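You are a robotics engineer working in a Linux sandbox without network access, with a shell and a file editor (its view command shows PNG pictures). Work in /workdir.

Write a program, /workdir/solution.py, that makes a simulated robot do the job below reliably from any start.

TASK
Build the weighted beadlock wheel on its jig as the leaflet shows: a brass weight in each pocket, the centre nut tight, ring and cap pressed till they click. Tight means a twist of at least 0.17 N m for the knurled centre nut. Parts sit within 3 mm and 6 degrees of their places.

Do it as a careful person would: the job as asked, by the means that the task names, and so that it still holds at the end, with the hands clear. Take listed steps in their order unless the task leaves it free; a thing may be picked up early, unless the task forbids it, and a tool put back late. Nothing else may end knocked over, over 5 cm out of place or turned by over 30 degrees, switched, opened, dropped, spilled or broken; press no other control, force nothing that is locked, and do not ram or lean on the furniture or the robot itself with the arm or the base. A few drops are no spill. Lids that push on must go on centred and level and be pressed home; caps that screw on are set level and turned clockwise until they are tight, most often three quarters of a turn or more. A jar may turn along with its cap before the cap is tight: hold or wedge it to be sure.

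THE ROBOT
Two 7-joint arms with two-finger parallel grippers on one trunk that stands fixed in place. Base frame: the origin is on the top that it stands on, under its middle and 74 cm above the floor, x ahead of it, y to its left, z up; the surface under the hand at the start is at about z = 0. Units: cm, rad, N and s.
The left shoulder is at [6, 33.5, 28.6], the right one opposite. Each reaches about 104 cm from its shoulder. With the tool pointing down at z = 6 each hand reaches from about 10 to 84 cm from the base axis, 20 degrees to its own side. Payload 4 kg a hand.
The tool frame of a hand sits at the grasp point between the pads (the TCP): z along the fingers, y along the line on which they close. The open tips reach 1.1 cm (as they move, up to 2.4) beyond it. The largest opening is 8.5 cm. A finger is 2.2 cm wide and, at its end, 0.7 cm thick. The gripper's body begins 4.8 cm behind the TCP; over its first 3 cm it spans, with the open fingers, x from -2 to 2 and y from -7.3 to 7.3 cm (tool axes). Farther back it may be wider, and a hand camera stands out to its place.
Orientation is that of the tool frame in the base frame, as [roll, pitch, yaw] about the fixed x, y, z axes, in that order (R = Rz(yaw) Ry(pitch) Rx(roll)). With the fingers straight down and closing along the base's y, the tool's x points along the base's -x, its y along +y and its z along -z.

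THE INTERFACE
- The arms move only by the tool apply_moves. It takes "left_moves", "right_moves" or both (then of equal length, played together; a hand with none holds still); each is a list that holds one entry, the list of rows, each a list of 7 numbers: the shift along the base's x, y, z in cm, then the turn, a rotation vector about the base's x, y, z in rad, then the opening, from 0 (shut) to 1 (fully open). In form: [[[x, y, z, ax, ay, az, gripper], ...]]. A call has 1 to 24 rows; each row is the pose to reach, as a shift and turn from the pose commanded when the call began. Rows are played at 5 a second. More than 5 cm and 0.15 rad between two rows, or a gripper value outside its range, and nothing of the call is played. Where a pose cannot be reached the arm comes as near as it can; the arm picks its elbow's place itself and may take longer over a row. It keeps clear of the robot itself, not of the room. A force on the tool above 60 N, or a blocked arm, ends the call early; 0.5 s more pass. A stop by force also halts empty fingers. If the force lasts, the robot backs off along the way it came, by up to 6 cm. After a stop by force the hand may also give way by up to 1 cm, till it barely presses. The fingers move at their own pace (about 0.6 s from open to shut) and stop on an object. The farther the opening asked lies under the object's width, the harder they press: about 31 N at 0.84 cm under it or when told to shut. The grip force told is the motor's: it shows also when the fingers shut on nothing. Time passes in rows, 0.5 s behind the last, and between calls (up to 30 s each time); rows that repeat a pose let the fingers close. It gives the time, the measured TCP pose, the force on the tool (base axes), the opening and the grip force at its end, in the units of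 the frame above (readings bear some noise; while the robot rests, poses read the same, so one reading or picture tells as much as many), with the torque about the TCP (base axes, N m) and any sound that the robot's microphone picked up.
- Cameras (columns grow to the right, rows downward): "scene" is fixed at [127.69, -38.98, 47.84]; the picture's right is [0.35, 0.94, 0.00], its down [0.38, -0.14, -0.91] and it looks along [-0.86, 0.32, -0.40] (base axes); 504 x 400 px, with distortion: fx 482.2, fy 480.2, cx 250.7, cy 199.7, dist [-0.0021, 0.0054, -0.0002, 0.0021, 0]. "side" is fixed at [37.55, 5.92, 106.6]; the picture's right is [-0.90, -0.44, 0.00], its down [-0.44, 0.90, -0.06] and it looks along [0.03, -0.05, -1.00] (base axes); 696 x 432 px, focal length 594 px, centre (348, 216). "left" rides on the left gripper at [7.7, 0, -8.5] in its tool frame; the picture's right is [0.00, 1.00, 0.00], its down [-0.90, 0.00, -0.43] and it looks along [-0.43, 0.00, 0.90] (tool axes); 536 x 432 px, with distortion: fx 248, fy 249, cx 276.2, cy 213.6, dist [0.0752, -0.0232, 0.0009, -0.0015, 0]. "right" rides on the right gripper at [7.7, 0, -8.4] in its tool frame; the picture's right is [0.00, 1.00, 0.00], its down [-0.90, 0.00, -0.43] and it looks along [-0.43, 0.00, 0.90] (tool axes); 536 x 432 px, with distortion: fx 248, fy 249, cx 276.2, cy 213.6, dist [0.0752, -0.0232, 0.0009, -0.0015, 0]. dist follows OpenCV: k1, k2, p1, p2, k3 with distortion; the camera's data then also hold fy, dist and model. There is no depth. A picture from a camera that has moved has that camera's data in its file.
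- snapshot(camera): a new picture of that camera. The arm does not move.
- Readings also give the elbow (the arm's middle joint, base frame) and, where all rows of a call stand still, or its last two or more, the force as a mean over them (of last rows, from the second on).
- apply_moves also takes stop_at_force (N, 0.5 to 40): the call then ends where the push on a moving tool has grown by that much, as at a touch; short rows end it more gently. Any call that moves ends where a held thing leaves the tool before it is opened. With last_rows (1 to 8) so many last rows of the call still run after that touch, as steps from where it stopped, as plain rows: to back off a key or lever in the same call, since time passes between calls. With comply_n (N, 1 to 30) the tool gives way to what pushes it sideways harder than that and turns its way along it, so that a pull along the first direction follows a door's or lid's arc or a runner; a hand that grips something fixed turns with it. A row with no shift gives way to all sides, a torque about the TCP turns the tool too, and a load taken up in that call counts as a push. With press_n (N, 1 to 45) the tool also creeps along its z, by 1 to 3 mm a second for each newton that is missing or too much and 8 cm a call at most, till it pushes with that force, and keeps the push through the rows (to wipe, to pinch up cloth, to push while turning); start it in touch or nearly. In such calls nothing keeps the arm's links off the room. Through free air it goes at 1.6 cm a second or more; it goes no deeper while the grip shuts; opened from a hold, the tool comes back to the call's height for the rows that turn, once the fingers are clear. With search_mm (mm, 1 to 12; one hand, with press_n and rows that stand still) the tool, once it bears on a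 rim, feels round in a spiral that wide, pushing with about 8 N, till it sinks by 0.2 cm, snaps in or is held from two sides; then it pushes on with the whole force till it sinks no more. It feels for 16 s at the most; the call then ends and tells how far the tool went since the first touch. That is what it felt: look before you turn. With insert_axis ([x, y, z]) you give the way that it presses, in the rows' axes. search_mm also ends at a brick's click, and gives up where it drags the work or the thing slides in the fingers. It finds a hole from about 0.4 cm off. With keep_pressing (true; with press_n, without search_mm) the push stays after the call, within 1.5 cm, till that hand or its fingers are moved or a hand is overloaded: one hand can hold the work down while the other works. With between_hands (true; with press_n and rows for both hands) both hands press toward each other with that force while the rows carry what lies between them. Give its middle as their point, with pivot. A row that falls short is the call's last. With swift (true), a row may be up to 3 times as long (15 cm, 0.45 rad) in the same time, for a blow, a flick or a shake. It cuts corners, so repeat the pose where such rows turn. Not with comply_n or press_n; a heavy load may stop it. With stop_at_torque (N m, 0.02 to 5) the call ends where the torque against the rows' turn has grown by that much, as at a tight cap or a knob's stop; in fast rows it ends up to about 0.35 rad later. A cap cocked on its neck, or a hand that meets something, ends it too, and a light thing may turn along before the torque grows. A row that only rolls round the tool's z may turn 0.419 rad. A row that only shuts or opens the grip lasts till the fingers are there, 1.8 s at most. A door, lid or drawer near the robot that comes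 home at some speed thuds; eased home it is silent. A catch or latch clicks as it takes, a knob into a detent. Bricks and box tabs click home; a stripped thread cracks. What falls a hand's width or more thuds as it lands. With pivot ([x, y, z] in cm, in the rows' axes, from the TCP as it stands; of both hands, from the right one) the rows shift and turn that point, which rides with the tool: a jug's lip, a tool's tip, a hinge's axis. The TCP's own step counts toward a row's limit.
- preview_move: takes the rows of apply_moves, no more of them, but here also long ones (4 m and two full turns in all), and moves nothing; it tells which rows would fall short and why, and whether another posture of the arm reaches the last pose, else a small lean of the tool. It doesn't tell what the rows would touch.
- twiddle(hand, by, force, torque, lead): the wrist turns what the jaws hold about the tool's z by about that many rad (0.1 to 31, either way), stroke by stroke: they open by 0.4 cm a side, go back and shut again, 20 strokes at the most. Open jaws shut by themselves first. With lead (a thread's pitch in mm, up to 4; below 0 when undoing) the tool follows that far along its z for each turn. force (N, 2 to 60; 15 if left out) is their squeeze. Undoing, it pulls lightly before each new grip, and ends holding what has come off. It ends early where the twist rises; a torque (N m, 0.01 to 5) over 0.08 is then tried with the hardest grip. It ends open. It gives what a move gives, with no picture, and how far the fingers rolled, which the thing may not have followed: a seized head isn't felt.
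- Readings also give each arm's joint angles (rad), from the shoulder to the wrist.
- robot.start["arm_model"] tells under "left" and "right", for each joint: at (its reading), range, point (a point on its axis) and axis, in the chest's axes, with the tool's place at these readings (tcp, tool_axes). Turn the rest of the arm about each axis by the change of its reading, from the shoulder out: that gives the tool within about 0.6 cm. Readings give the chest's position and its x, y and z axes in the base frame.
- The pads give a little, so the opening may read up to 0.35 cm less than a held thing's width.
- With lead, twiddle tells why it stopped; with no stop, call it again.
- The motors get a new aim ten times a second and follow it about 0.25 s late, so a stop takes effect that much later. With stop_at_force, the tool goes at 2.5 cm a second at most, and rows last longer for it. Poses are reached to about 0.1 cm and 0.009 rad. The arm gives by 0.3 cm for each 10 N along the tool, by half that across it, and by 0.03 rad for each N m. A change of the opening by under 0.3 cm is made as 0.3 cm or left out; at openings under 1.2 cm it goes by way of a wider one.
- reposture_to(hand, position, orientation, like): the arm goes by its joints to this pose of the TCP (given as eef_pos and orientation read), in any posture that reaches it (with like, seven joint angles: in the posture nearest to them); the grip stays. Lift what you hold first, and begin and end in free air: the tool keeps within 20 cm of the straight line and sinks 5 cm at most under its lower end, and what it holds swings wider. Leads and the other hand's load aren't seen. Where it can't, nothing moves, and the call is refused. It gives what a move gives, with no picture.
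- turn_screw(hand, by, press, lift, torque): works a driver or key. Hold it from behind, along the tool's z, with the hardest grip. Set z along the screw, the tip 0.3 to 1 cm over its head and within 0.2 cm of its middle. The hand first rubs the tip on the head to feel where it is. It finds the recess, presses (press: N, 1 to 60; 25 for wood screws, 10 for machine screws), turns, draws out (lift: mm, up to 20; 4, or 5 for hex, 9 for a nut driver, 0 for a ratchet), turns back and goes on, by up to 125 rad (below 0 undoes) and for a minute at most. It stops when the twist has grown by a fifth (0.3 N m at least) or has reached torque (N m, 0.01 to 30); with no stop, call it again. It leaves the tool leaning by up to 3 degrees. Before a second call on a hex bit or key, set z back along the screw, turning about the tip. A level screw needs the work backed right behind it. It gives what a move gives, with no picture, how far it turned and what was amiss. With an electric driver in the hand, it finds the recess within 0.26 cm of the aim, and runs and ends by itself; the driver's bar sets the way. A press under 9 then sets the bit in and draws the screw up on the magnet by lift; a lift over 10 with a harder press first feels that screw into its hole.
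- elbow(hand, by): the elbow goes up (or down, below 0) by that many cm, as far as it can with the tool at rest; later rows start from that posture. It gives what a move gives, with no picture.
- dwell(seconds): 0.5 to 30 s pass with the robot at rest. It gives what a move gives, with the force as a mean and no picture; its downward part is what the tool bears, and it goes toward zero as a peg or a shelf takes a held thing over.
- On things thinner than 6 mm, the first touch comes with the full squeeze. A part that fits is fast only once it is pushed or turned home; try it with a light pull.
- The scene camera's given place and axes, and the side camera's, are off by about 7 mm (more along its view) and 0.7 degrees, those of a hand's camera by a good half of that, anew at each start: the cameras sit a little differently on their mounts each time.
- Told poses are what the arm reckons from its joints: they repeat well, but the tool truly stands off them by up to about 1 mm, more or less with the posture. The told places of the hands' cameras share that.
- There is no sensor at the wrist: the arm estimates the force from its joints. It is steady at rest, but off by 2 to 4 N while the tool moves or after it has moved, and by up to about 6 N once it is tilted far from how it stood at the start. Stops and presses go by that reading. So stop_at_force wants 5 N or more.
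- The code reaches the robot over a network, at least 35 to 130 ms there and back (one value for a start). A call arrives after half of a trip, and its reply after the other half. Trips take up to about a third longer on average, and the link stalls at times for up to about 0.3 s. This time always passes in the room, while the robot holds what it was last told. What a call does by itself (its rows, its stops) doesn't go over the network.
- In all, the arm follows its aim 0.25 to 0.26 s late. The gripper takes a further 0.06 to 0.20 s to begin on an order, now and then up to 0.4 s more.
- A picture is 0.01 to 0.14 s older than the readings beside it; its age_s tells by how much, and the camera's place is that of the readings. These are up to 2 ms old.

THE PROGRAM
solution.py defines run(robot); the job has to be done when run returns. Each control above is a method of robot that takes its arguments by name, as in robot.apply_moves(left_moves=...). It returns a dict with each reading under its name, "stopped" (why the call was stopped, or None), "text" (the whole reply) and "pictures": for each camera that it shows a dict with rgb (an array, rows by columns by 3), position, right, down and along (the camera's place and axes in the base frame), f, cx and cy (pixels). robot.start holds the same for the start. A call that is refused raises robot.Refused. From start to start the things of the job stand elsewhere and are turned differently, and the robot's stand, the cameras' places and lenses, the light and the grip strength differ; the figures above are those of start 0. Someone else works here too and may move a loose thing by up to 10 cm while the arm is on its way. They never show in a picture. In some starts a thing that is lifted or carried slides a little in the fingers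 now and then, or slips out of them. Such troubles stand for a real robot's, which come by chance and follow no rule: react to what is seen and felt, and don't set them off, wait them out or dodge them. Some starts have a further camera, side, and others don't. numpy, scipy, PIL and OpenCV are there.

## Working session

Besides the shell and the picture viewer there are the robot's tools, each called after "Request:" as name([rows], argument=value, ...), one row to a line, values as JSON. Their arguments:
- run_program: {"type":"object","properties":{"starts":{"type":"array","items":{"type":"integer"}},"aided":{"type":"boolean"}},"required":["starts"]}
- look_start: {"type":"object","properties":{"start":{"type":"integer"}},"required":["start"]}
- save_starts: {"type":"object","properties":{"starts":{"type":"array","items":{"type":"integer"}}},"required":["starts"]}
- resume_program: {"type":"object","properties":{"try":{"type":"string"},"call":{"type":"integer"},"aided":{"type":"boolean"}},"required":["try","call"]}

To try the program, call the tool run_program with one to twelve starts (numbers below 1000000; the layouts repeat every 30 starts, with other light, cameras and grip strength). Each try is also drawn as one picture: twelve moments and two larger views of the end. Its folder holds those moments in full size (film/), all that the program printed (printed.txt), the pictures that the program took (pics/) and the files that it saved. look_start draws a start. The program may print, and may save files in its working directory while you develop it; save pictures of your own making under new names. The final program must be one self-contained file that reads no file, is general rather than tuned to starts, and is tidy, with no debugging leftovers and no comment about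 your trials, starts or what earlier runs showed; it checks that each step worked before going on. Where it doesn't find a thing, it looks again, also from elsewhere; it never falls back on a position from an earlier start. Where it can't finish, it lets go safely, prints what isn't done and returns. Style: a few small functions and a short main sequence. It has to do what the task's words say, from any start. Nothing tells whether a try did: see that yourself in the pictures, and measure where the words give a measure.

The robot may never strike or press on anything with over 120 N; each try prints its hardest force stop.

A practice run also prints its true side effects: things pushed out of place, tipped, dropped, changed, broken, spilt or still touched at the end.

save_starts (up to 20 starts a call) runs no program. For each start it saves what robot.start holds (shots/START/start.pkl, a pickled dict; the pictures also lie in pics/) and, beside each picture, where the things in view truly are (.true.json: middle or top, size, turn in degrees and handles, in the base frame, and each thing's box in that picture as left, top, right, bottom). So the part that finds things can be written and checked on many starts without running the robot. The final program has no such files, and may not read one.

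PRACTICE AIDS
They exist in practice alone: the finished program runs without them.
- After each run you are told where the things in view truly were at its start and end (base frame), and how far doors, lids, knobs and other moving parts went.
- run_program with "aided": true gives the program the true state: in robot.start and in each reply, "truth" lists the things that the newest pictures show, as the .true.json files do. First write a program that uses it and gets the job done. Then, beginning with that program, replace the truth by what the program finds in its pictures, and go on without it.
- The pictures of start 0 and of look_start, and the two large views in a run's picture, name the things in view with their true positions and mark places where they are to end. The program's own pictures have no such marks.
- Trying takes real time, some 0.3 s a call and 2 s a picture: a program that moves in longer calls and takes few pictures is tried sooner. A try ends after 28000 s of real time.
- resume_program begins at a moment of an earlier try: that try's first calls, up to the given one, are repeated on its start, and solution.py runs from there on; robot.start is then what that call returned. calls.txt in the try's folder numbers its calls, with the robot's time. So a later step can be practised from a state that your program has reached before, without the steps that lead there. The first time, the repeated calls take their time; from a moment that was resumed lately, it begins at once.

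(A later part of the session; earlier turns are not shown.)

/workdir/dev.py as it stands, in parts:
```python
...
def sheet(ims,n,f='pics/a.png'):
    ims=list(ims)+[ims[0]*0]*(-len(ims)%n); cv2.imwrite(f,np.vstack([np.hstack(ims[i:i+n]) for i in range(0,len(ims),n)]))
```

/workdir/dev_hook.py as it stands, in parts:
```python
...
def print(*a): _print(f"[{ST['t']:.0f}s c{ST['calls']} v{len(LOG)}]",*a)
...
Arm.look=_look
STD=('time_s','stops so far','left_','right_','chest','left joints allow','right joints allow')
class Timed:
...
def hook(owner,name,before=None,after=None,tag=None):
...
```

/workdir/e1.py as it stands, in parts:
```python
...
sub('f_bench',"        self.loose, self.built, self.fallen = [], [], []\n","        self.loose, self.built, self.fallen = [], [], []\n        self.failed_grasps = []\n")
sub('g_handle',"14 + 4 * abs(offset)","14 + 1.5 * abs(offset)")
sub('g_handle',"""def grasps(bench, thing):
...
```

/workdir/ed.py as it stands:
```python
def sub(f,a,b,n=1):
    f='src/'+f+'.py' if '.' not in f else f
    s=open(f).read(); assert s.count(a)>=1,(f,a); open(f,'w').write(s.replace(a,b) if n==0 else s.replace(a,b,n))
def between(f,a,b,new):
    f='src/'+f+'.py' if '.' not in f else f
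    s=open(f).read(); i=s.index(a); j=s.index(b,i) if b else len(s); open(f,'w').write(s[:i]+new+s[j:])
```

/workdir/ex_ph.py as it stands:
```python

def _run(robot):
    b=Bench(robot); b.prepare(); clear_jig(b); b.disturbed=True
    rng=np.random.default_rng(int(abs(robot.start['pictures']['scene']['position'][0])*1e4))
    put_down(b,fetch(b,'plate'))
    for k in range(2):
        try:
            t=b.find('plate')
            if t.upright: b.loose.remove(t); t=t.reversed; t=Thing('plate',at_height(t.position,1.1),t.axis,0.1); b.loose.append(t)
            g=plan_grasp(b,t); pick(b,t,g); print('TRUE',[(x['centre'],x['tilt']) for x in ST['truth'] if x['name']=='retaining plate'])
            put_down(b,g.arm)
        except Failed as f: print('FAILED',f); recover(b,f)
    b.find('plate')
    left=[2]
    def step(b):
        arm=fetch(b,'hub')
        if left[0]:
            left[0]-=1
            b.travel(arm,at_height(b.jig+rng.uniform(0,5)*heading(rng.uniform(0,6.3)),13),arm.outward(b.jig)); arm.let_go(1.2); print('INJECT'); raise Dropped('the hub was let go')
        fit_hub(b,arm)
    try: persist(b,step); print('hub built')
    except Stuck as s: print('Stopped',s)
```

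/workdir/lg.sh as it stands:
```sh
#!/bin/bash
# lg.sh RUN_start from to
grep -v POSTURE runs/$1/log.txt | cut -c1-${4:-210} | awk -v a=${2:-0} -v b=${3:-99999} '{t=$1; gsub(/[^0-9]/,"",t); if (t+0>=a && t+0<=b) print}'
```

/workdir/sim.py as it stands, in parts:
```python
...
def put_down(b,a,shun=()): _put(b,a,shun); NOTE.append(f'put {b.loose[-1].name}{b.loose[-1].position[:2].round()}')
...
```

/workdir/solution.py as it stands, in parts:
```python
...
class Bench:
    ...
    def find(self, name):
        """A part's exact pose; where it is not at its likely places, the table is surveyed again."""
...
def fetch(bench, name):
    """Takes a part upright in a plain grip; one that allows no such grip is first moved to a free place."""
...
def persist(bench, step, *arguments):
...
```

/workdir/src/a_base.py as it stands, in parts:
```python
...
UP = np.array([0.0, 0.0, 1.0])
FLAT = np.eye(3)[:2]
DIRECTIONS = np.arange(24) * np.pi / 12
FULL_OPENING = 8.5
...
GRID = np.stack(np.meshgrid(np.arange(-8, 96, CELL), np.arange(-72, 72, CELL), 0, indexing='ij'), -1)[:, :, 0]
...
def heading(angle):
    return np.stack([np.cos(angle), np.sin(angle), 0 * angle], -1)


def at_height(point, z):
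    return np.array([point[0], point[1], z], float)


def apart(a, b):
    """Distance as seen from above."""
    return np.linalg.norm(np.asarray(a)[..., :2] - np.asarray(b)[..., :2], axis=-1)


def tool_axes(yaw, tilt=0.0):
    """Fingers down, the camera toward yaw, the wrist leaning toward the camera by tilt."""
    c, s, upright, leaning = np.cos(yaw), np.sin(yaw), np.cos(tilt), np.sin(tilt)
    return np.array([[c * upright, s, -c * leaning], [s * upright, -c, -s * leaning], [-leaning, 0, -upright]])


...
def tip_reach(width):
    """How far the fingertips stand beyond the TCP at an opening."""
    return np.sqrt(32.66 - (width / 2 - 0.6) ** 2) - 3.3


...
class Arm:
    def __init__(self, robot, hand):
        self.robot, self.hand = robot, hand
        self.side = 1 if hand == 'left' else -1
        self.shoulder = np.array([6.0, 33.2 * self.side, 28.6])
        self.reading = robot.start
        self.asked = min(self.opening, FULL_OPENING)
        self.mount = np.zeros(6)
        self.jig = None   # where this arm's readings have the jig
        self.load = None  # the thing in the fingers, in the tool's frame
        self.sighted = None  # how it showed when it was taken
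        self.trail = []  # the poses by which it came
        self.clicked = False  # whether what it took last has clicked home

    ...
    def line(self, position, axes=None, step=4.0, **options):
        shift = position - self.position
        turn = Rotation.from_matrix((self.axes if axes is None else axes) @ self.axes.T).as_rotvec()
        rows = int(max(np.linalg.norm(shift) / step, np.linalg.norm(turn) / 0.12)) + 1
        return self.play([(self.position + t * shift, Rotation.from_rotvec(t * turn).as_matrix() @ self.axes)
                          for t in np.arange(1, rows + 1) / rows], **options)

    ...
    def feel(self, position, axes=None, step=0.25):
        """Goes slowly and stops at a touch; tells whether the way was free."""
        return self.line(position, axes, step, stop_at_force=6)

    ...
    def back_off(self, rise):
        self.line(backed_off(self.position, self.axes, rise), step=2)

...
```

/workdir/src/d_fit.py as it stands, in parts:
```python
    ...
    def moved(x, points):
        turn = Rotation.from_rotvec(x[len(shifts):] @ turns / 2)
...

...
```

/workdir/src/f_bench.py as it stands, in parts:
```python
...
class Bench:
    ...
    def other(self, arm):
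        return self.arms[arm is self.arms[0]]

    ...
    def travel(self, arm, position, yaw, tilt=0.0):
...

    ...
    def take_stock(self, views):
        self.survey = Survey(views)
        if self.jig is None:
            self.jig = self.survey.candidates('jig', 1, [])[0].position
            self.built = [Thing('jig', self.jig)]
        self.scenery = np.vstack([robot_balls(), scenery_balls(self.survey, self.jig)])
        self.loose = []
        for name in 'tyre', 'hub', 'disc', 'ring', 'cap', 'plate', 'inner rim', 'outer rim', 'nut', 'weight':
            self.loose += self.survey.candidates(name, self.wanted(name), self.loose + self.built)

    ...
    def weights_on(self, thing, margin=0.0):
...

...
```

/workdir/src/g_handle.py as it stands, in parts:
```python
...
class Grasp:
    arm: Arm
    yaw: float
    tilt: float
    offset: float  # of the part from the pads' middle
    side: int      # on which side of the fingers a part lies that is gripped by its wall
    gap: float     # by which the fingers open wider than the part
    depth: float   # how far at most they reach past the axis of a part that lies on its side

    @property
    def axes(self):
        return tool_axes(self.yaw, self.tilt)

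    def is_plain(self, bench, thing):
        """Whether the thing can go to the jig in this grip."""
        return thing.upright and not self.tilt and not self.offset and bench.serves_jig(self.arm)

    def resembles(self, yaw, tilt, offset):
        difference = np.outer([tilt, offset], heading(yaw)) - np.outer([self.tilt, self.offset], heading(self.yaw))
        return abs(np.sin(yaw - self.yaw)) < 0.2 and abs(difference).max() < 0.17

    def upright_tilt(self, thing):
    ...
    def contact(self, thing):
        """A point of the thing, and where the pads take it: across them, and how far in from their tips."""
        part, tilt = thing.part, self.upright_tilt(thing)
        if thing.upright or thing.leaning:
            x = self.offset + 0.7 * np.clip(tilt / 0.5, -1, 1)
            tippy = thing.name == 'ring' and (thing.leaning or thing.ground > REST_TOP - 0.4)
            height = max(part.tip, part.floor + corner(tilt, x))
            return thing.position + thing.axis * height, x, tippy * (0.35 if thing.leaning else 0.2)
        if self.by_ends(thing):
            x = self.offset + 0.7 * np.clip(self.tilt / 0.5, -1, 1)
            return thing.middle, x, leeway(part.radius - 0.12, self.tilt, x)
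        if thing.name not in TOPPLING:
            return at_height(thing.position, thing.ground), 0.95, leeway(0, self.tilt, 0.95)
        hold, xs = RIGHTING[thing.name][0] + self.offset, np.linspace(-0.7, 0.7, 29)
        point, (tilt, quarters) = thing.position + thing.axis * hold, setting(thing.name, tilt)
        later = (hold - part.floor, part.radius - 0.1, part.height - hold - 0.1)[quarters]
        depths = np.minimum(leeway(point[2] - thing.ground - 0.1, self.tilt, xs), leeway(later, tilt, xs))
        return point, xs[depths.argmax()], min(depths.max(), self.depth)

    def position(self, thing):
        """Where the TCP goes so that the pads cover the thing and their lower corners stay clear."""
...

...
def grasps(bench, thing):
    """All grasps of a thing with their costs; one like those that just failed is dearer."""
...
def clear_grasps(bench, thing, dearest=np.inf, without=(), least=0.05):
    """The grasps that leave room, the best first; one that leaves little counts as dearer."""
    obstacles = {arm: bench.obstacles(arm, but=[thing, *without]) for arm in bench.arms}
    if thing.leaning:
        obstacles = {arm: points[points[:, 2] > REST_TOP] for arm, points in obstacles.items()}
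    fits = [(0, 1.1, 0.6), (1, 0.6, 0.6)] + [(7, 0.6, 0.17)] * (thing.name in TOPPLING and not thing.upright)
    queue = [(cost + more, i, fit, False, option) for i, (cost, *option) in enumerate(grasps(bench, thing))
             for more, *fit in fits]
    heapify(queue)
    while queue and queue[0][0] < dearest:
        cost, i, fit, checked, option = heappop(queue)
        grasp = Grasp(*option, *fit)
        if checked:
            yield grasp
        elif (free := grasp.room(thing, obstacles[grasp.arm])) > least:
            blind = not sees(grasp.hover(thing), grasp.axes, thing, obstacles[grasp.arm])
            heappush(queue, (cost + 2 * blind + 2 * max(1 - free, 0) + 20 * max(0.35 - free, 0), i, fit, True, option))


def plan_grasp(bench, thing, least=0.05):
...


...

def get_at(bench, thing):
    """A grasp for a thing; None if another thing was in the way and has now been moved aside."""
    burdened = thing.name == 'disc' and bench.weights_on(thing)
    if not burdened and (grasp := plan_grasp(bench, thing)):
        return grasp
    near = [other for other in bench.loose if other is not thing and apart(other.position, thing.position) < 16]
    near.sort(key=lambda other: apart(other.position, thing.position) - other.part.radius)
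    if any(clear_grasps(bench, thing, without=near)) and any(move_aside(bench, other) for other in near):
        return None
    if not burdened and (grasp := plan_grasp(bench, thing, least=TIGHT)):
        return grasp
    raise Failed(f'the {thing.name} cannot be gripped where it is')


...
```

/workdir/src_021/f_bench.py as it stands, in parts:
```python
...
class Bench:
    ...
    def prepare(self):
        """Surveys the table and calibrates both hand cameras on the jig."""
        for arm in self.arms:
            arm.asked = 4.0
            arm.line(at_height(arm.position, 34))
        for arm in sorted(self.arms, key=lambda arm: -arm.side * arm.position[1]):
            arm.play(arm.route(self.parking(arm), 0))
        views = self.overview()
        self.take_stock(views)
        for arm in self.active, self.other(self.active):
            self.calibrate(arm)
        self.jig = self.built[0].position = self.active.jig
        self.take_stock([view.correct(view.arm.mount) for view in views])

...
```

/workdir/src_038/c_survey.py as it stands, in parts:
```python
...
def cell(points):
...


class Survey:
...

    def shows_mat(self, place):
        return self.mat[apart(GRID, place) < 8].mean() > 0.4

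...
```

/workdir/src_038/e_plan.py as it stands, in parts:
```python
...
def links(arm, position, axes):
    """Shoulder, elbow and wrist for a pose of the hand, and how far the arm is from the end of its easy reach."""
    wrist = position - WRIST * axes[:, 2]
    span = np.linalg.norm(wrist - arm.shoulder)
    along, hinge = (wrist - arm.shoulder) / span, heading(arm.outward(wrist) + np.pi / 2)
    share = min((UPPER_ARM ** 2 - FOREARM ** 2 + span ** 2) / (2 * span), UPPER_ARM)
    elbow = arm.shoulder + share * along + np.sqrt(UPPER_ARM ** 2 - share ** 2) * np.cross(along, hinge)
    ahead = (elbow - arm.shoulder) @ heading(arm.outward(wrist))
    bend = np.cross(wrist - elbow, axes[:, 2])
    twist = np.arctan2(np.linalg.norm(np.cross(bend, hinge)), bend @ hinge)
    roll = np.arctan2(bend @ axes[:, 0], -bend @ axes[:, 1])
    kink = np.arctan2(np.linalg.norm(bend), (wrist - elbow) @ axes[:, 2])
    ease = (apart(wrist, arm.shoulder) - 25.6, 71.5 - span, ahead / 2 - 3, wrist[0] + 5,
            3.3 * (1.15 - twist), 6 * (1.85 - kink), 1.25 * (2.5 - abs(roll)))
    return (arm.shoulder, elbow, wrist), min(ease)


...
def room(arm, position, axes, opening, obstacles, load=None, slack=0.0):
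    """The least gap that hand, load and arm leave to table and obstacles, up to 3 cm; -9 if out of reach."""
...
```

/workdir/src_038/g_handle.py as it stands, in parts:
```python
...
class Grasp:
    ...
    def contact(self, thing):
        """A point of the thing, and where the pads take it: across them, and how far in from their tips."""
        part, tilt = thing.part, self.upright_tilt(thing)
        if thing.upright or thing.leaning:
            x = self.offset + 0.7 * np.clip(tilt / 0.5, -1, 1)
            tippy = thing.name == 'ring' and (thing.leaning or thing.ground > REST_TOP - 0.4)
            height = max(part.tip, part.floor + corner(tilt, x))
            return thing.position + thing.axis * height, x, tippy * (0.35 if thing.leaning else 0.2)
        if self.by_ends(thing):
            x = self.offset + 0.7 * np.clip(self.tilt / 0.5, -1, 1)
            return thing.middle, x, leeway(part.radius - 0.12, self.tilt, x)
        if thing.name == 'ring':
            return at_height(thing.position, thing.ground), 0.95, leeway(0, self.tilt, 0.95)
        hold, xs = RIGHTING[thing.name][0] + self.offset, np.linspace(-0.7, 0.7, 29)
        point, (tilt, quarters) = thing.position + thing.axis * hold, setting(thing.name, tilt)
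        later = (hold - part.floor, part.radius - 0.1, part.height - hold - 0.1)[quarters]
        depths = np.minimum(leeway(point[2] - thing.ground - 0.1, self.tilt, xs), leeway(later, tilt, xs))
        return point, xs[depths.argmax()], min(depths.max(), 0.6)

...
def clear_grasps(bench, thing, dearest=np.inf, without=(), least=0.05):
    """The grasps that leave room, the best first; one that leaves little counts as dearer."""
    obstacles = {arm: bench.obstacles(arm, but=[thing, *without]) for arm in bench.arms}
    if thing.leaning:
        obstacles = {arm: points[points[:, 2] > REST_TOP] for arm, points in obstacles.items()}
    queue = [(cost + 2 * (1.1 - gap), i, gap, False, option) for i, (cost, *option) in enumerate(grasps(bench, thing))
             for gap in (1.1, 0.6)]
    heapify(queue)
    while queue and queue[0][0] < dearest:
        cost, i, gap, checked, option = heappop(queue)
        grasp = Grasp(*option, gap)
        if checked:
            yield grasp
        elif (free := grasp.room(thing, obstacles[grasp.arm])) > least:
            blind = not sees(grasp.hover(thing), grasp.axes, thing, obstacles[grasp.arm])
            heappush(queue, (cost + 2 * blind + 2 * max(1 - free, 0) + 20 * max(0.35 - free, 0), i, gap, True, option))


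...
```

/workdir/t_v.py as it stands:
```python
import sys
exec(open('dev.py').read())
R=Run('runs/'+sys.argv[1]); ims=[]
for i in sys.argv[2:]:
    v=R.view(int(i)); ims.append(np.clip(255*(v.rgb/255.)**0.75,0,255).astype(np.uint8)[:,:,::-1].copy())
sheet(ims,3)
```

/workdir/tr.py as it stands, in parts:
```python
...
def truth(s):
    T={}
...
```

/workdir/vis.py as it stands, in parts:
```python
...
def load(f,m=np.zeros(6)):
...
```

```bash
cd /workdir; for s in 255 256 257 260; do echo == $s; ./lg.sh 039_start$s 150 9999 170 | grep -v "stock\|== \|sight\| ~ .*row [0-9]*: F" | sed 's/ load .*//' | tail -28; done
```

```text
== 255
[626s c308 v99]     ~  l  [40.97, 18.38, 32.99] F [2.8, 1.6, 1.1] ['hardest press of base, trunk or arm so far: 39 N'] 
[629s c310 v100]     ~  l  [39.38, 51.45, 32.98] F [0.4, -1.1, 0.6] ['hardest press of base, trunk or arm so far: 39 N'] 
[634s c312 v101]     ~  l  [39.41, 51.53, 33.04] F [2.6, 1.3, 1.0] ['hardest press of base, trunk or arm so far: 39 N'] 
[636s c313 v101]     ~  l  [39.27, 51.41, 32.96] F [1.9, 0.6, 0.3] ['hardest press of base, trunk or arm so far: 39 N'] 
[644s c315 v102]     ~  l  [47.65, 2.69, 17.9] F [1.5, -0.4, -0.3] ['hardest press of base, trunk or arm so far: 39 N'] 
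[647s c316 v102]     ~  l  [33.0, -16.91, 9.03] F [0.4, 0.3, 1.5] ['hardest press of base, trunk or arm so far: 39 N'] 
[652s c318 v103]     ~  l  [34.66, -15.95, 8.92] F [1.0, 0.5, 0.1] ['hardest press of base, trunk or arm so far: 39 N'] 
[652s c319 v104]   inspect hub[ 34.   -16.75] -> hub[ 34.45 -15.72   1.32] ax[-0.49 -0.87 -0.11] q0.30 err[-0.26  0.2   0.07] T97
[662s c320 v104]     ~  l  [33.67, -17.23, 7.22] F [1.9, -0.2, 1.7] ['hardest press of base, trunk or arm so far: 39 N'] 
[663s c321 v104]     ~  l  [33.52, -17.35, 6.92] F [1.5, 1.2, 1.0] ['hardest press of base, trunk or arm so far: 39 N'] 
[664s c323 v105]     ~  l  [33.45, -17.32, 4.89] F [1.9, 0.4, 0.4] ['hardest press of base, trunk or arm so far: 39 N'] 
[667s c325 v105]     ~  l  [33.43, -17.4, 8.99] F [2.1, 0.8, -0.4] ['hardest press of base, trunk or arm so far: 39 N'] 
[667s c325 v105] Trying again, as the fingers met something beside the hub.
[669s c326 v105]     ~  l  [31.63, -19.27, 9.01] F [2.9, 0.8, 1.5] ['hardest press of base, trunk or arm so far: 39 N'] 
[674s c328 v106]     ~  l  [33.21, -18.31, 9.1] F [2.2, -0.6, 0.8] ['hardest press of base, trunk or arm so far: 39 N'] 
[674s c329 v107]   inspect hub[ 34.45 -15.72] -> hub[ 34.29 -15.71   1.32] ax[-0.48 -0.87 -0.11] q0.31 err[-0.27  0.19 -0.03] T97
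[680s c330 v107]     ~  l  [32.58, -18.62, 6.93] F [1.8, 1.5, 0.4] ['hardest press of base, trunk or arm so far: 39 N'] 
[681s c332 v108]     ~  l  [32.98, -18.16, 4.95] F [1.1, 0.6, -0.4] ['hardest press of base, trunk or arm so far: 39 N'] 
[684s c334 v108]     ~  l  [32.39, -19.15, 8.65] F [1.6, 0.8, 0.0] ['hardest press of base, trunk or arm so far: 39 N'] 
[684s c334 v108] Trying again, as the fingers met something beside the hub.
[686s c335 v108]     ~  l  [33.07, -18.35, 9.16] F [2.9, 0.7, -0.5] ['hardest press of base, trunk or arm so far: 39 N'] 
[691s c337 v109]     ~  l  [31.46, -19.24, 8.95] F [1.9, 1.7, -0.6] ['hardest press of base, trunk or arm so far: 39 N'] 
[691s c338 v110]   inspect hub[ 34.29 -15.71] -> hub[ 34.52 -15.77   1.32] ax[-0.47 -0.88 -0.11] q0.32 err[-0.11  0.12 -0.03] T97
[698s c339 v110]     ~  l  [33.56, -17.49, 6.79] F [-0.2, 0.6, -0.4] ['hardest press of base, trunk or arm so far: 39 N'] 
[699s c341 v111]     ~  l  [33.65, -17.5, 4.93] F [1.3, -0.4, 1.6] ['hardest press of base, trunk or arm so far: 39 N'] 
[702s c343 v111]     ~  l  [33.53, -17.38, 9.01] F [1.9, 0.1, -0.7] ['hardest press of base, trunk or arm so far: 39 N'] 
[702s c343 v111] Stopped the fingers met something beside the hub
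[702s c343 v111] wall 902 cpu 83 MB 360
== 256
[288s c146 v46]     ~  l  [62.53, 35.78, 7.58] F [2.8, 0.8, 0.2] ['the left wrist leant on something, up to 36 N', 'row 9: the arm was blocked (hand on something outside)
[294s c148 v46] FAILED the left arm was held up on its way
[300s c152 v48]   inspect plate[61.83 34.56] -> plate[61.84 34.57  1.21] ax[-0.01 -0.02 -1.  ] q0.74 err[0.04 0.16 0.06] T180
[321s c158 v50]   inspect hub[  4.75 -23.5 ] -> hub[  4.4  -23.57   0.  ] q0.46 err[-0.1   0.03  0.  ]
[355s c172 v52]   picked left rel-2.5 tilt0.35 off0 gap1.1 o1.4
[369s c178 v52]   put down hub[16. -8.  0.] q0.00
[377s c182 v54]   inspect hub[16. -8.] -> hub[15.98 -8.1   0.  ] q0.42 err[0.08 0.   0.  ]
[392s c191 v56]   picked left rel0.0 tilt0 off0 gap1.1 o1.4
[395s c193 v56] INJECT
[395s c193 v56] Trying again, as the hub was let go.
[484s c235 v74]   inspect hub[34.5  7. ] -> hub[34.46  7.85  1.32] ax[ 0.01 -0.99 -0.11] q0.37 err[-0.09 -0.03 -0.03] T97
[499s c243 v75] Trying again, as the fingers missed the hub.
[586s c284 v93]   inspect hub[34.5  7. ] -> hub[34.43  7.84  1.32] ax[ 0.02 -0.99 -0.11] q0.32 err[-0.1  -0.03  0.07] T97
[597s c289 v94] Trying again, as the fingers met something beside the hub.
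[604s c293 v96]   inspect hub[34.43  7.84] -> hub[34.41  7.84  1.32] ax[ 0.02 -0.99 -0.11] q0.34 err[-0.09 -0.03  0.07] T97
[619s c303 v97] Trying again, as the fingers missed the hub.
[713s c346 v115]   inspect hub[34.5  7. ] -> hub[34.49  7.87  1.32] ax[ 0.04 -0.99 -0.11] q0.42 err[ 0.03 -0.    0.07] T97
[730s c356 v116] Trying again, as the fingers missed the hub.
[819s c397 v134]   inspect hub[34.5  7. ] -> hub[34.62  7.84  1.32] ax[-0.01 -0.99 -0.11] q0.31 err[-0.1  -0.03  0.07] T97
[834s c407 v135] Trying again, as the fingers missed the hub.
[925s c449 v153]   inspect hub[34.5  7. ] -> hub[34.46  7.85  1.32] ax[ 0.01 -0.99 -0.11] q0.35 err[-0.08 -0.02  0.07] T97
[941s c459 v155]   picked right rel0.6 tilt0 off0 gap1.1 o1.35
[950s c464 v155]   put down hub[34.   12.    1.19] ax[-0.52 -0.85  0.  ] q0.00
[958s c468 v157]   inspect hub[34. 12.] -> hub[34.16 12.24  1.19] ax[-0.52 -0.85  0.  ] q0.42 err[ 0.03  0.01 -0.01] T90
[989s c482 v159]   picked left rel-1.5 tilt0.62 off0 gap1.1 o1.35
[1008s c488 v159]   put down hub[ 40. -12.   0.] q0.00
[1008s c488 v159] Stopped the left arm found no way to [36. 58. 35.]
[1008s c488 v159] wall 1250 cpu 96 MB 388
== 257
[160s c81 v34]   inspect weight[44.75 -1.25] -> weight[44.76 -1.26  0.8 ] q0.51 err[0.06 0.04 0.  ]
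[173s c91 v36]   picked right rel0.9 tilt0 off0 gap1.1 o1.09
[185s c96 v36]   put down weight[56. -2.  0.] q0.00
[204s c103 v38]   inspect plate[  9.   -15.75] -> plate[  9.06 -15.79   0.  ] q0.68 err[ 0.06 -0.09 -0.05]
[217s c113 v40]   picked left rel-0.1 tilt0 off0 gap1.1 o1.6
[227s c118 v40]   put down plate[ 16. -12.   0.] q0.00
[234s c122 v42]   inspect plate[ 16. -12.] -> plate[ 16.02 -12.12   0.  ] q0.66 err[ 0.02 -0.02 -0.05]
[252s c132 v44]   picked left rel0.8 tilt0.7 off0 gap1.1 o4.52
[252s c132 v44] TRUE [([16.0, -12.1, 0.6], 0)]
[252s c132 v44] FAILED there is no free place for the plate
[254s c133 v44] Traceback (most recent call last):
[254s c133 v44] wall 344 cpu 22 MB 341
== 260
[212s c112 v40]   picked right rel0.0 tilt0 off0 gap1.1 o1.6
[221s c117 v40]   put down plate[20. 20.  0.] q0.00
[228s c121 v42]   inspect plate[20. 20.] -> plate[19.89 20.03  0.  ] q0.65 err[-0.01  0.03 -0.05]
[258s c134 v44]   picked left rel-0.5 tilt0.7 off0 gap1.1 o4.55
[258s c134 v44] TRUE [([19.9, 20.0, 0.6], 0)]
[278s c141 v44]   put down plate[ 40.  -19.5   0. ] q0.00
[303s c148 v46]   inspect plate[ 40.  -19.5] -> plate[ 40.48 -19.07   1.18] ax[-0.01 -0.01 -1.  ] q0.78 err[-0.13  0.03  0.03] T180
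[318s c158 v48]   picked right rel-1.7 tilt0.7 off0 gap1.1 o4.61
[318s c158 v48] TRUE [([40.5, -19.1, 0.6], 179)]
[345s c166 v48]   put down plate[ 62.3  -30.48   0.  ] q0.00
[356s c171 v50]   inspect plate[ 62.3  -30.48] -> plate[ 62.05 -29.76   0.  ] q0.68 err[-0.15 -0.06 -0.05]
[368s c175 v52]   inspect hub[ 43.75 -40.25] -> hub[ 43.85 -39.9    0.  ] q0.42 err[-0.05  0.    0.  ]
[383s c183 v54]   picked right rel0.0 tilt0 off0 gap1.1 o1.4
[388s c185 v54] INJECT
[388s c185 v54] Trying again, as the hub was let go.
[475s c226 v72]   inspect hub[30.25  9.25] -> hub[29.51  9.2   1.32] ax[ 0.99 -0.03 -0.11] q0.34 err[ 0.08  0.08 -0.03] T97
[487s c231 v73] Trying again, as the fingers met something beside the hub.
[493s c235 v75]   inspect hub[29.51  9.2 ] -> hub[29.51  9.23  1.32] ax[ 0.99 -0.05 -0.11] q0.40 err[ 0.08  0.02 -0.03] T97
[516s c242 v76] Trying again, as the fingers met something beside the hub.
[523s c246 v78]   inspect hub[29.51  9.23] -> hub[29.52  9.1   1.32] ax[ 0.99 -0.05 -0.11] q0.38 err[ 0.09 -0.09 -0.03] T97
[537s c254 v79] Trying again, as the fingers missed the hub.
[629s c296 v97]   inspect hub[30.25  9.75] -> hub[29.16  9.68  1.32] ax[ 0.99 -0.01 -0.11] q0.32 err[0.04 0.23 0.07] T97
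[641s c301 v98] Trying again, as the fingers met something beside the hub.
[647s c305 v100]   inspect hub[29.16  9.68] -> hub[29.16  9.69  1.32] ax[ 0.99 -0.01 -0.11] q0.35 err[0.03 0.26 0.07] T97
[671s c312 v101] Trying again, as the fingers met something beside the hub.
[678s c316 v103]   inspect hub[29.16  9.69] -> hub[29.17  9.32  1.32] ax[ 0.99  0.01 -0.11] q0.37 err[0.04 0.15 0.07] T97
[688s c321 v104] Stopped the fingers met something beside the hub
[688s c321 v104] wall 911 cpu 73 MB 372
```

```bash
cd /workdir; grep -m3 -B4 "hardest\|leant" runs/039_start255/log.txt | cut -c1-330; grep -E "c32[2-4] |c33[1-3] " runs/039_start255/log.txt | cut -c1-300; grep -B6 -m1 "leant" runs/039_start256/log.txt | cut -c1-300; grep -A14 Traceback runs/039_start257/log.txt | tail -5; grep "cal right" runs/039_start25[56]/log.txt runs/039_start260/log.txt
```

```text
[247s c132 v44]   picked left rel-0.3 tilt0.7 off0 gap1.1 o4.48 load plate[ 0.24 -0.    1.46] ax[0.65 0.   0.76] q0.00
[247s c132 v44] TRUE [([20.0, 2.0, 0.6], 0)]
[276s c140 v44]   put down plate[59.01 14.29  0.  ] q0.00
[286s c144 v46]   inspect plate[59.01 14.29] -> plate[58.75 14.05  1.18] ax[ 0.  0. -1.] q0.80 err[0.05 0.05 0.03] T180
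[294s c145 v46]     ~  l  [60.43, 15.81, 6.66] F [1.0, 1.2, -0.3] ['the left wrist leant on something, up to 46 N', 'hardest press of base, trunk or arm so far: 39 N', 'row 19: the arm was blocked (hand on something outside)'] 
[298s c146 v46]     ~  l  [60.47, 16.65, 8.57] F [1.0, -0.3, 0.4] ['hardest press of base, trunk or arm so far: 39 N'] 
[299s c147 v46]     ~  l  [58.84, 16.68, 8.52] F [0.4, -0.5, 0.1] ['hardest press of base, trunk or arm so far: 39 N'] 
[664s c323 v105]     ~  l  [33.45, -17.32, 4.89] F [1.9, 0.4, 0.4] ['hardest press of base, trunk or arm so far: 39 N'] 
[666s c324 v105]     ~  l  [33.49, -17.41, 4.0] F [1.8, 0.5, 1.5] ['hardest press of base, trunk or arm so far: 39 N', 'row 5: F'] 
[681s c332 v108]     ~  l  [32.98, -18.16, 4.95] F [1.1, 0.6, -0.4] ['hardest press of base, trunk or arm so far: 39 N'] 
[683s c333 v108]     ~  l  [33.12, -17.72, 3.75] F [1.1, 1.6, 1.6] ['hardest press of base, trunk or arm so far: 39 N', 'row 6: F'] 
[230s c123 v42]   inspect plate[36. 14.] -> plate[36.09 14.04  0.  ] q0.66 err[ 0.09  0.04 -0.05]
[244s c132 v44]   sight 0.81 q0.28 err[-0.02 -0.2  -0.05] o4.55
[245s c133 v44]   picked left rel1.7 tilt0.7 off0 gap1.1 o4.55 load plate[ 0.3  -0.    1.47] ax[0.64 0.   0.77] q0.00
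[245s c133 v44] TRUE [([36.0, 14.0, 0.6], 0)]
[272s c141 v44]   put down plate[62.13 34.5   0.  ] q0.00
[282s c145 v46]   inspect plate[62.13 34.5 ] -> plate[61.83 34.56  1.21] ax[-0.01 -0.02 -1.  ] q0.73 err[0.03 0.15 0.06] T180
[288s c146 v46]     ~  l  [62.53, 35.78, 7.58] F [2.8, 0.8, 0.2] ['the left wrist leant on something, up to 36 N', 'row 9: the arm was blocked (hand on something outside)'] 
  File "solution.py", line 1617, in g
    try: r=f(*a,**k)
           ~^^^^^^^^
  File "solution.py", line 1276, in put_down
    thing, place, yaw, tilt = plan_put_down(bench, arm, shun)
runs/039_start255/log.txt:[151s c78 v32] cal right [ 0.46  0.3  -0.61  0.54 -0.62  0.18] [30.53 -9.99  0.  ]
runs/039_start256/log.txt:[153s c79 v32] cal right [-0.26  0.06  0.46 -0.01  0.02 -0.21] [25.5   5.01  0.  ]
runs/039_start260/log.txt:[152s c78 v32] cal right [-0.3  -0.45 -0.48  0.13  0.18  0.17] [30.44 -0.01  0.  ]
```

View /workdir/runs/039_start256/film.png

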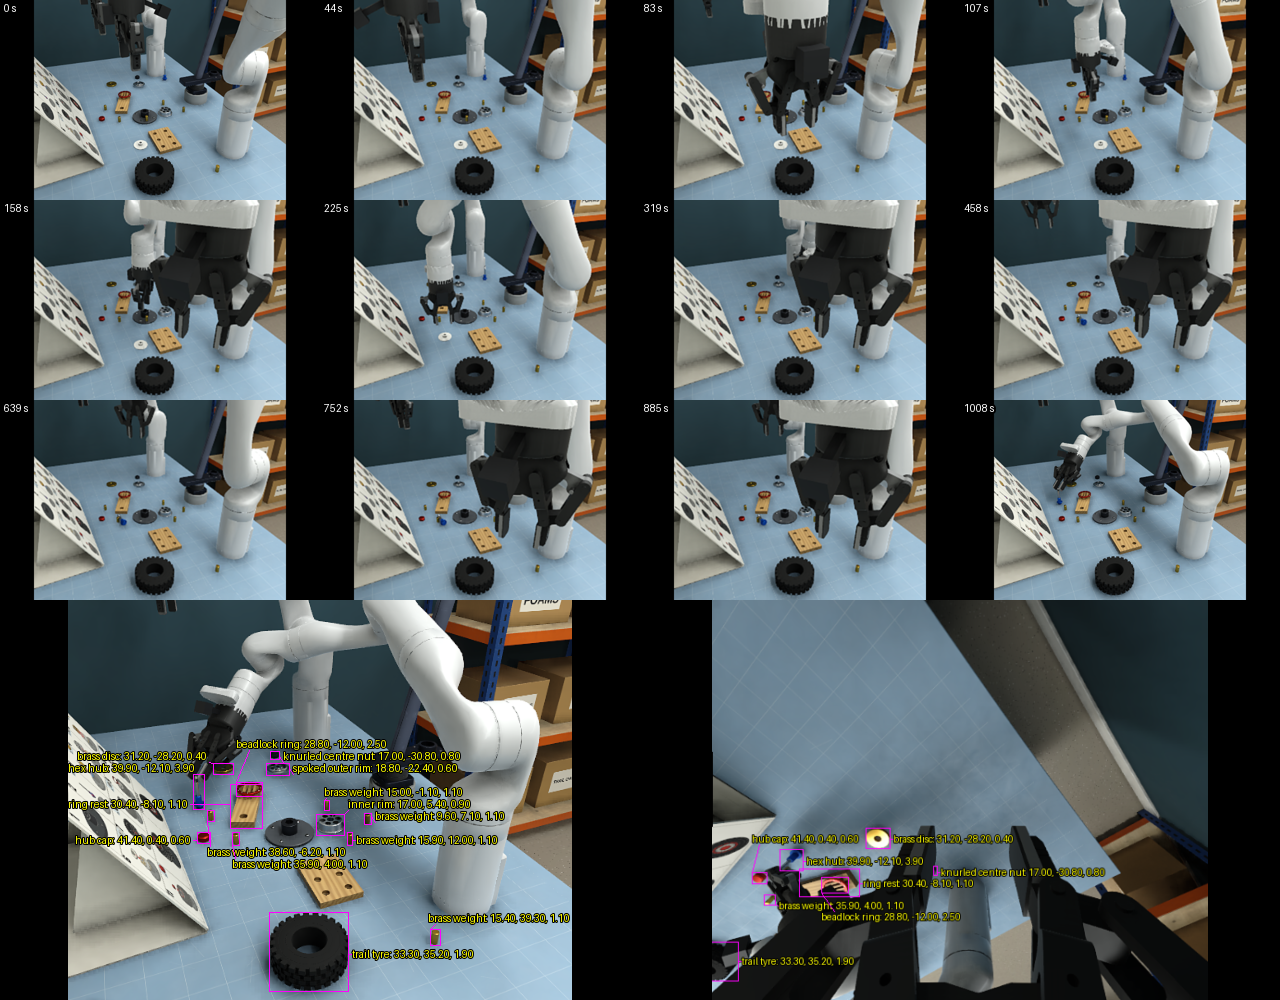

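```bash
cd /workdir; sed -n '145,147p' runs/039_start255/calls.txt | cut -c1-400; ls runs/039_start255 runs/039_start255/film; cat > t_m.py <<'E'
exec(open('dev.py').read())
ims=[]
for d in sys.argv[1:]:
    M=np.load('runs/'+d+'/map.npz'); im=np.zeros(M['mat'].shape+(3,),np.uint8); im[M['mat']]=(200,160,120); im[M['tall']]=(0,0,200); im[M['wood']]=(40,140,200)
    for x in range(0,100,20):
        for y in range(-60,70,20): c=cell([x,y]); im[c[0]-1:c[0]+2,c[1]-1:c[1]+2]=255
    ims.append(im[::-1,::-1].copy())
sheet(ims,2)
E
python t_m.py 039_start255 039_start256; python t_v.py 039_start255 44 45 46 47 48 49; cp pics/a.png pics/b.png; python t_m.py 039_start255 039_start256
```

```text
145 294.0 s apply_moves
146 298.1 s apply_moves
147 299.3 s apply_moves
runs/039_start255:
calls.txt
film
film.png
log.txt
map.npz
pics
printed.txt
solution.py
views.pkl

runs/039_start255/film:
00_0s.png
01_27s.png
02_54s.png
03_95s.png
04_126s.png
05_162s.png
06_206s.png
07_259s.png
08_333s.png
09_464s.png
10_580s.png
11_702s.png
```

View /workdir/pics/a.png

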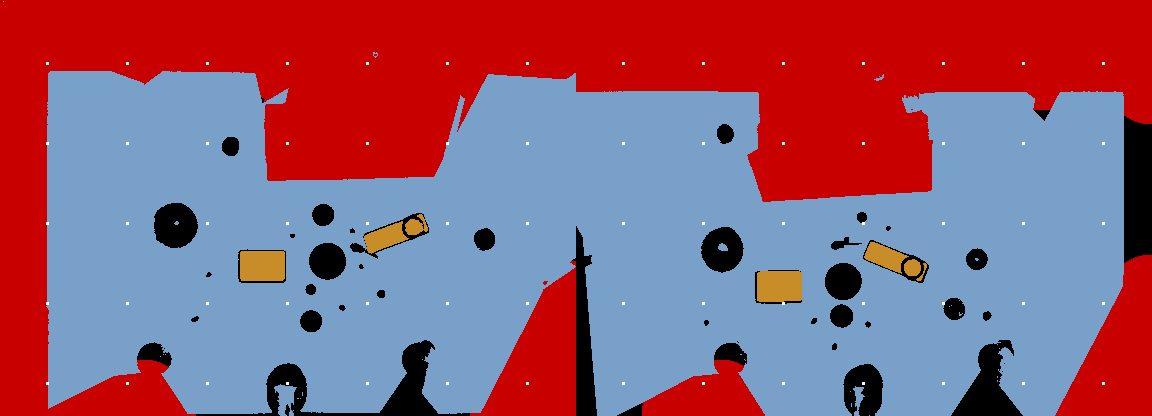

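View /workdir/runs/039_start255/film.png

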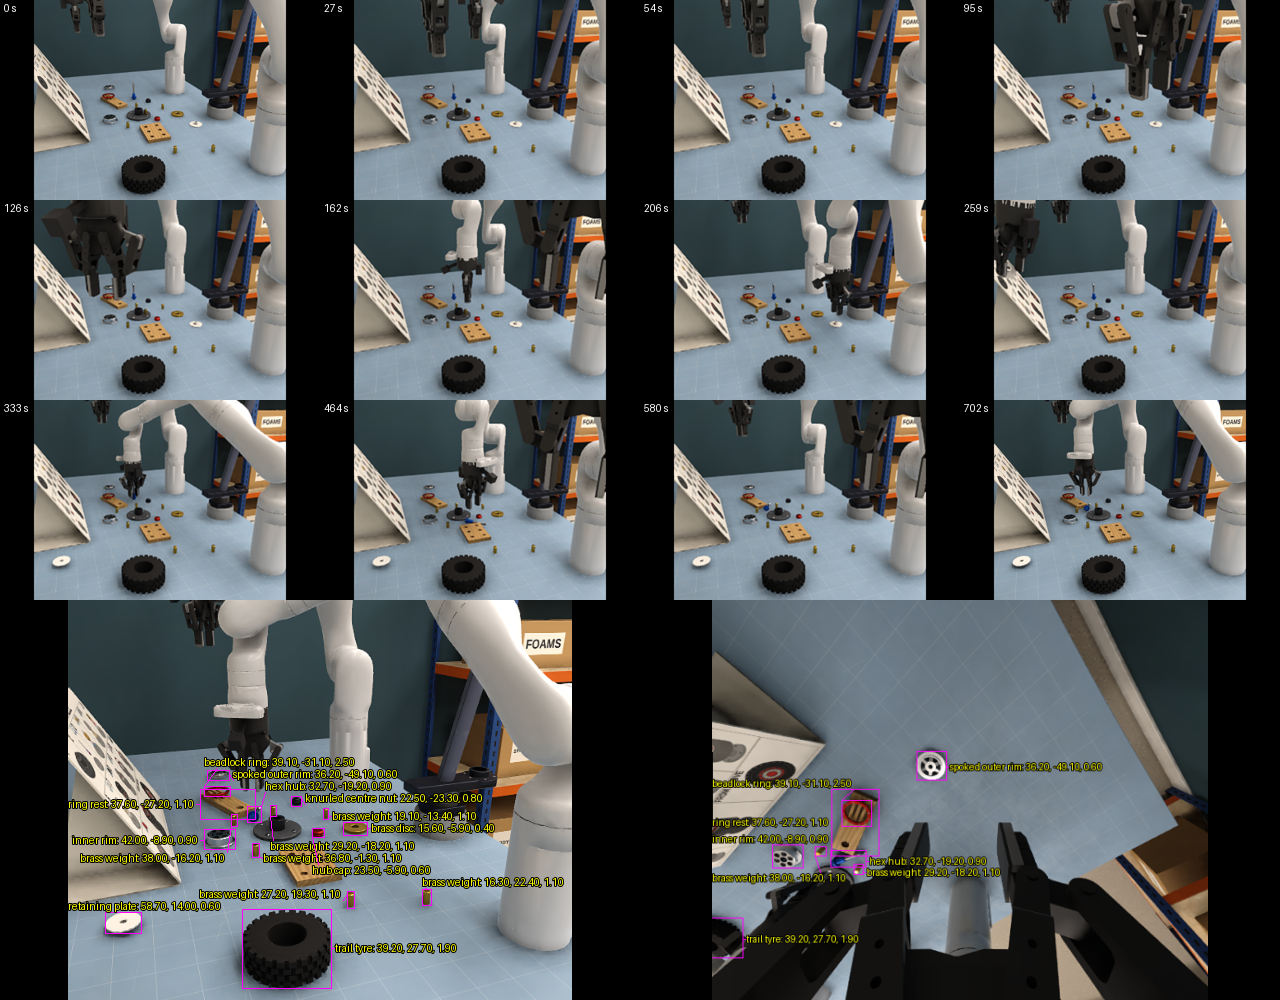

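```bash
cd /workdir; cat > t_e.py <<'E'
from ed import *
A,C,D,E_,F,G,H=['src/'+n+'.py' for n in('a_base','c_survey','d_fit','e_plan','f_bench','g_handle','h_build')]
sub(G,"""    depth: float   # how far at most they reach past the axis of a part that lies on its side
""","")
sub(G,"min(depths.max(), self.depth)","min(depths.max(), 0.6)")
between(G,"    fits = [(0, 1.1","        if checked:","""    queue = [(cost + 2 * (1.1 - gap), i, gap, False, option) for i, (cost, *option) in enumerate(grasps(bench, thing))
             for gap in (1.1, 0.6)]
    heapify(queue)
    while queue and queue[0][0] < dearest:
        cost, i, gap, checked, option = heappop(queue)
        grasp = Grasp(*option, gap)
""")
sub(G,"0), i, fit, True, option))","0), i, gap, True, option))")
between(G,"def get_at","    near = [other",'''def roll_out(bench, hub):
    """Rolls the lying hub under the shut fingertips toward the freer side; tells whether there was room to."""
    across, top = np.arctan2(hub.axis[0], -hub.axis[1]), hub.position + 0.9 * hub.axis + (1.2 + tip_reach(0)) * UP
    others = bench.obstacles(bench.active, but=[hub])[:, :3]
    free, way = max((cdist([hub.bulk + 3 * side * heading(across)], others).min(), side) for side in (1, -1))
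    start, end = top + np.outer([-0.7, 2.8], way * heading(across))
    for arm, yaw in product((bench.active, bench.other(bench.active)), (across, across + np.pi)):
        axes, obstacles = tool_axes(yaw), bench.obstacles(arm, but=[hub])
        if free > 1.8 and all(room(arm, place, axes, 0, obstacles) > 0 for place in (start, end)):
            if bench.way(arm, start + 4 * UP, yaw, 0):
                arm.asked = 0
                bench.travel(arm, start + 4 * UP, yaw)
                arm.feel(start - 0.4 * UP, axes)
                arm.line(at_height(end, arm.position[2]), axes, 0.3, press_n=7)
                arm.back_off(5)
                bench.failed_grasps.clear()
                return True
    return False


def get_at(bench, thing):
    """A grasp for a thing; None if it, or another thing that was in the way, has first been moved."""
    burdened = thing.name == 'disc' and bench.weights_on(thing)
    grasp = None if burdened else plan_grasp(bench, thing)
    if thing.name == 'hub' and not thing.upright and (bench.failed_grasps or not grasp) and roll_out(bench, thing):
        return None
    if grasp:
        return grasp
''')
# walls
sub(A,"""        self.jig = None   # where this arm's readings have the jig
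""","""        self.edges = np.full(3, np.inf)  # how far the table goes on ahead, to the left and to the right
        self.jig = None   # where this arm's readings have the jig
""")
sub(C,"""    def shows_mat(""","""    @property
    def edges(self):
        return np.percentile(GRID[self.mat] @ WALLS, 99.8, axis=0)

    def shows_mat(""")
sub(A,"DIRECTIONS = ","WALLS = np.array([[1, 0, 0], [0, 1, -1], [0, 0, 0]])  # columns: the sides on which one may stand at the table\nDIRECTIONS = ")
sub(F,"""        self.loose = []
        for name in 'tyre'""","""        for arm in self.arms:
            arm.edges = self.survey.edges
        self.loose = []
        for name in 'tyre'""")
sub(E_,"""    ease = (apart(wrist""","""    walls = np.maximum(arm.edges - 8, position @ WALLS + 0.5) - wrist @ WALLS
    ease = (*walls, apart(wrist""")
E
python t_e.py; sed -n '/^def links/,/^def link_points/p' src/e_plan.py; cat > t_m.py <<'E'
exec(open('dev.py').read())
seen={}
for f in sorted(glob.glob('runs/03*/map.npz')):
    s=int(f.split('start')[1].split('/')[0]); m=np.load(f)['mat']; seen.setdefault(s%30,[]).append(np.percentile(GRID[m]@WALLS,99.8,axis=0))
for l in sorted(seen):
    P=np.array([t['centre'] for t in truth(l) if t['name']!='leaflet']); print(l,seen[l][0],seen[l][-1],(P@WALLS).max(0))
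E
python t_m.py
```

```text
def links(arm, position, axes):
    """Shoulder, elbow and wrist for a pose of the hand, and how far the arm is from the end of its easy reach."""
    wrist = position - WRIST * axes[:, 2]
    span = np.linalg.norm(wrist - arm.shoulder)
    along, hinge = (wrist - arm.shoulder) / span, heading(arm.outward(wrist) + np.pi / 2)
    share = min((UPPER_ARM ** 2 - FOREARM ** 2 + span ** 2) / (2 * span), UPPER_ARM)
    elbow = arm.shoulder + share * along + np.sqrt(UPPER_ARM ** 2 - share ** 2) * np.cross(along, hinge)
    ahead = (elbow - arm.shoulder) @ heading(arm.outward(wrist))
    bend = np.cross(wrist - elbow, axes[:, 2])
    twist = np.arctan2(np.linalg.norm(np.cross(bend, hinge)), bend @ hinge)
    roll = np.arctan2(bend @ axes[:, 0], -bend @ axes[:, 1])
    kink = np.arctan2(np.linalg.norm(bend), (wrist - elbow) @ axes[:, 2])
    walls = np.maximum(arm.edges - 8, position @ WALLS + 0.5) - wrist @ WALLS
    ease = (*walls, apart(wrist, arm.shoulder) - 25.6, 71.5 - span, ahead / 2 - 3, wrist[0] + 5,
            3.3 * (1.15 - twist), 6 * (1.85 - kink), 1.25 * (2.5 - abs(roll)))
    return (arm.shoulder, elbow, wrist), min(ease)


def link_points(joints):
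0 [95.5  42.25 42.75] [95.5 42.5 42.5] [84.7 17.3 28.4]
1 [77.25 54.75 71.75] [77.5  54.75 71.75] [46.9 21.7 54.8]
2 [72.75 71.5  64.75] [72.75 71.5  64.75] [43.9 40.6 32.1]
3 [67.75 69.5  69.5 ] [67.75 69.5  69.5 ] [33.3 33.1 32.2]
4 [77.75 69.5  69.75] [77.5  69.75 69.75] [46.2 37.2 25.6]
5 [77.75 64.75 71.75] [77.75 64.5  71.75] [49.7 26.2 30.4]
6 [72.75 59.75 71.75] [72.75 59.75 71.75] [37.5 24.7 49.7]
7 [67.75 64.75 71.5 ] [67.75 64.75 71.75] [35.  35.1 42. ]
8 [77.5  71.5  59.75] [77.65 71.5  59.75] [51.6 46.1 23.8]
9 [77.5  69.5  69.75] [77.5  69.5  69.75] [49.4 30.9 32.4]
10 [95.5  42.25 42.5 ] [95.5  42.25 42.5 ] [68.6 14.9 27.6]
12 [78.   69.25 70.  ] [78.   69.25 70.  ] [43.9 39.2 36.1]
13 [77.5  59.75 71.75] [77.75 59.75 71.75] [55.2 22.7 48. ]
14 [77.5  59.5  71.75] [77.75 59.75 71.75] [48.5 22.2 47.4]
15 [77.5  59.75 71.75] [77.5  59.75 71.75] [42.  27.7 49.1]
16 [72.75 71.25 64.75] [72.75 71.25 64.75] [41.4 39.3 30.8]
17 [95.5  40.75 42.5 ] [95.5  40.75 42.5 ] [75.3  9.5 21.8]
18 [77.5  59.5  71.75] [77.5  59.75 71.75] [44.6 24.3 44.2]
19 [77.5  69.5  69.75] [77.5  69.75 69.75] [53.4 33.8 31.5]
20 [77.5 69.5 69.5] [77.25 69.5  69.75] [50.7 39.3 39.9]
21 [72.75 64.75 71.75] [72.75 64.75 71.75] [40.4 29.9 37.4]
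23 [77.5  49.75 71.75] [77.5  49.75 71.75] [44.2 18.7 52.4]
26 [77.5  69.25 69.75] [77.5  69.25 69.75] [45.2 36.1 31.3]
27 [77.75 69.5  69.75] [77.75 69.5  69.75] [47.3 36.3 23.5]
28 [72.75 59.75 71.75] [72.75 59.75 71.75] [36.6 30.  35. ]
29 [77.5  69.75 69.5 ] [77.5  69.75 69.5 ] [45.1 28.7 41.5]
```

```bash
cd /workdir; python - <<'E'
s=open('ex_ph.py').read()
s=s.replace("    put_down(b,fetch(b,'plate'))\n    for k in range(2):","    flip=b.arms[0].edges[1]>59 and b.jig[1] < -9 or abs(b.jig[0]-25.5)<1\n    if flip: put_down(b,fetch(b,'plate'))\n    for k in range(2*flip):").replace("    b.find('plate')\n","    if flip: b.find('plate')\n")
s=s.replace("    try: persist(b,step); print('hub built')\n    except Stuck as s: print('Stopped',s)\n","    try: persist(b,step); print('hub built')\n    except Stuck as s: print('Stopped',s)\n")
open('ex_ph.py','w').write(s)
E
cat >> dev_hook.py <<'E'
hook(G,'roll_out',after=lambda r,b,h:f"  roll_out {r}")
E
sed -i "s/STD=('time_s',/STD=('time_s','hardest press',/" dev_hook.py
cat src/*.py dev_hook.py ex_ph.py > solution.py; python -m py_compile solution.py && echo ok; timeout 500 python sim.py 0 3 12 2>&1 | tail -8
```

```text
ok
== 0 [45.03 -4.49] The wheel is built.
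   put weight[ 46. -14.] | weight[ 9. -0.]r t0.2 o0 g1.1 | put weight[18. -2.] | cap[85.  6.]l t-0.5 o0 g1.1 | put cap[60.  0.] | 682s cpu 14
== 3 [20.59  0.  ] The wheel is built.
   weight[23.  1.]r t0 o-0.55 g1.1 | put weight[ 16. -10.] | plate[ 4. 24.]r t0.35 o0 g1.1 | put plate[30. 18.] | 807s cpu 20
== 12 [30.56  0.06] The wheel is built.
   weight[32.  2.]r t0 o-0.55 g1.1 | put weight[44.  2.] | outer rim[ 21. -32.]r t0.35 o0 g1.1 | put outer rim[ 24. -24.] | 678s cpu 13
```

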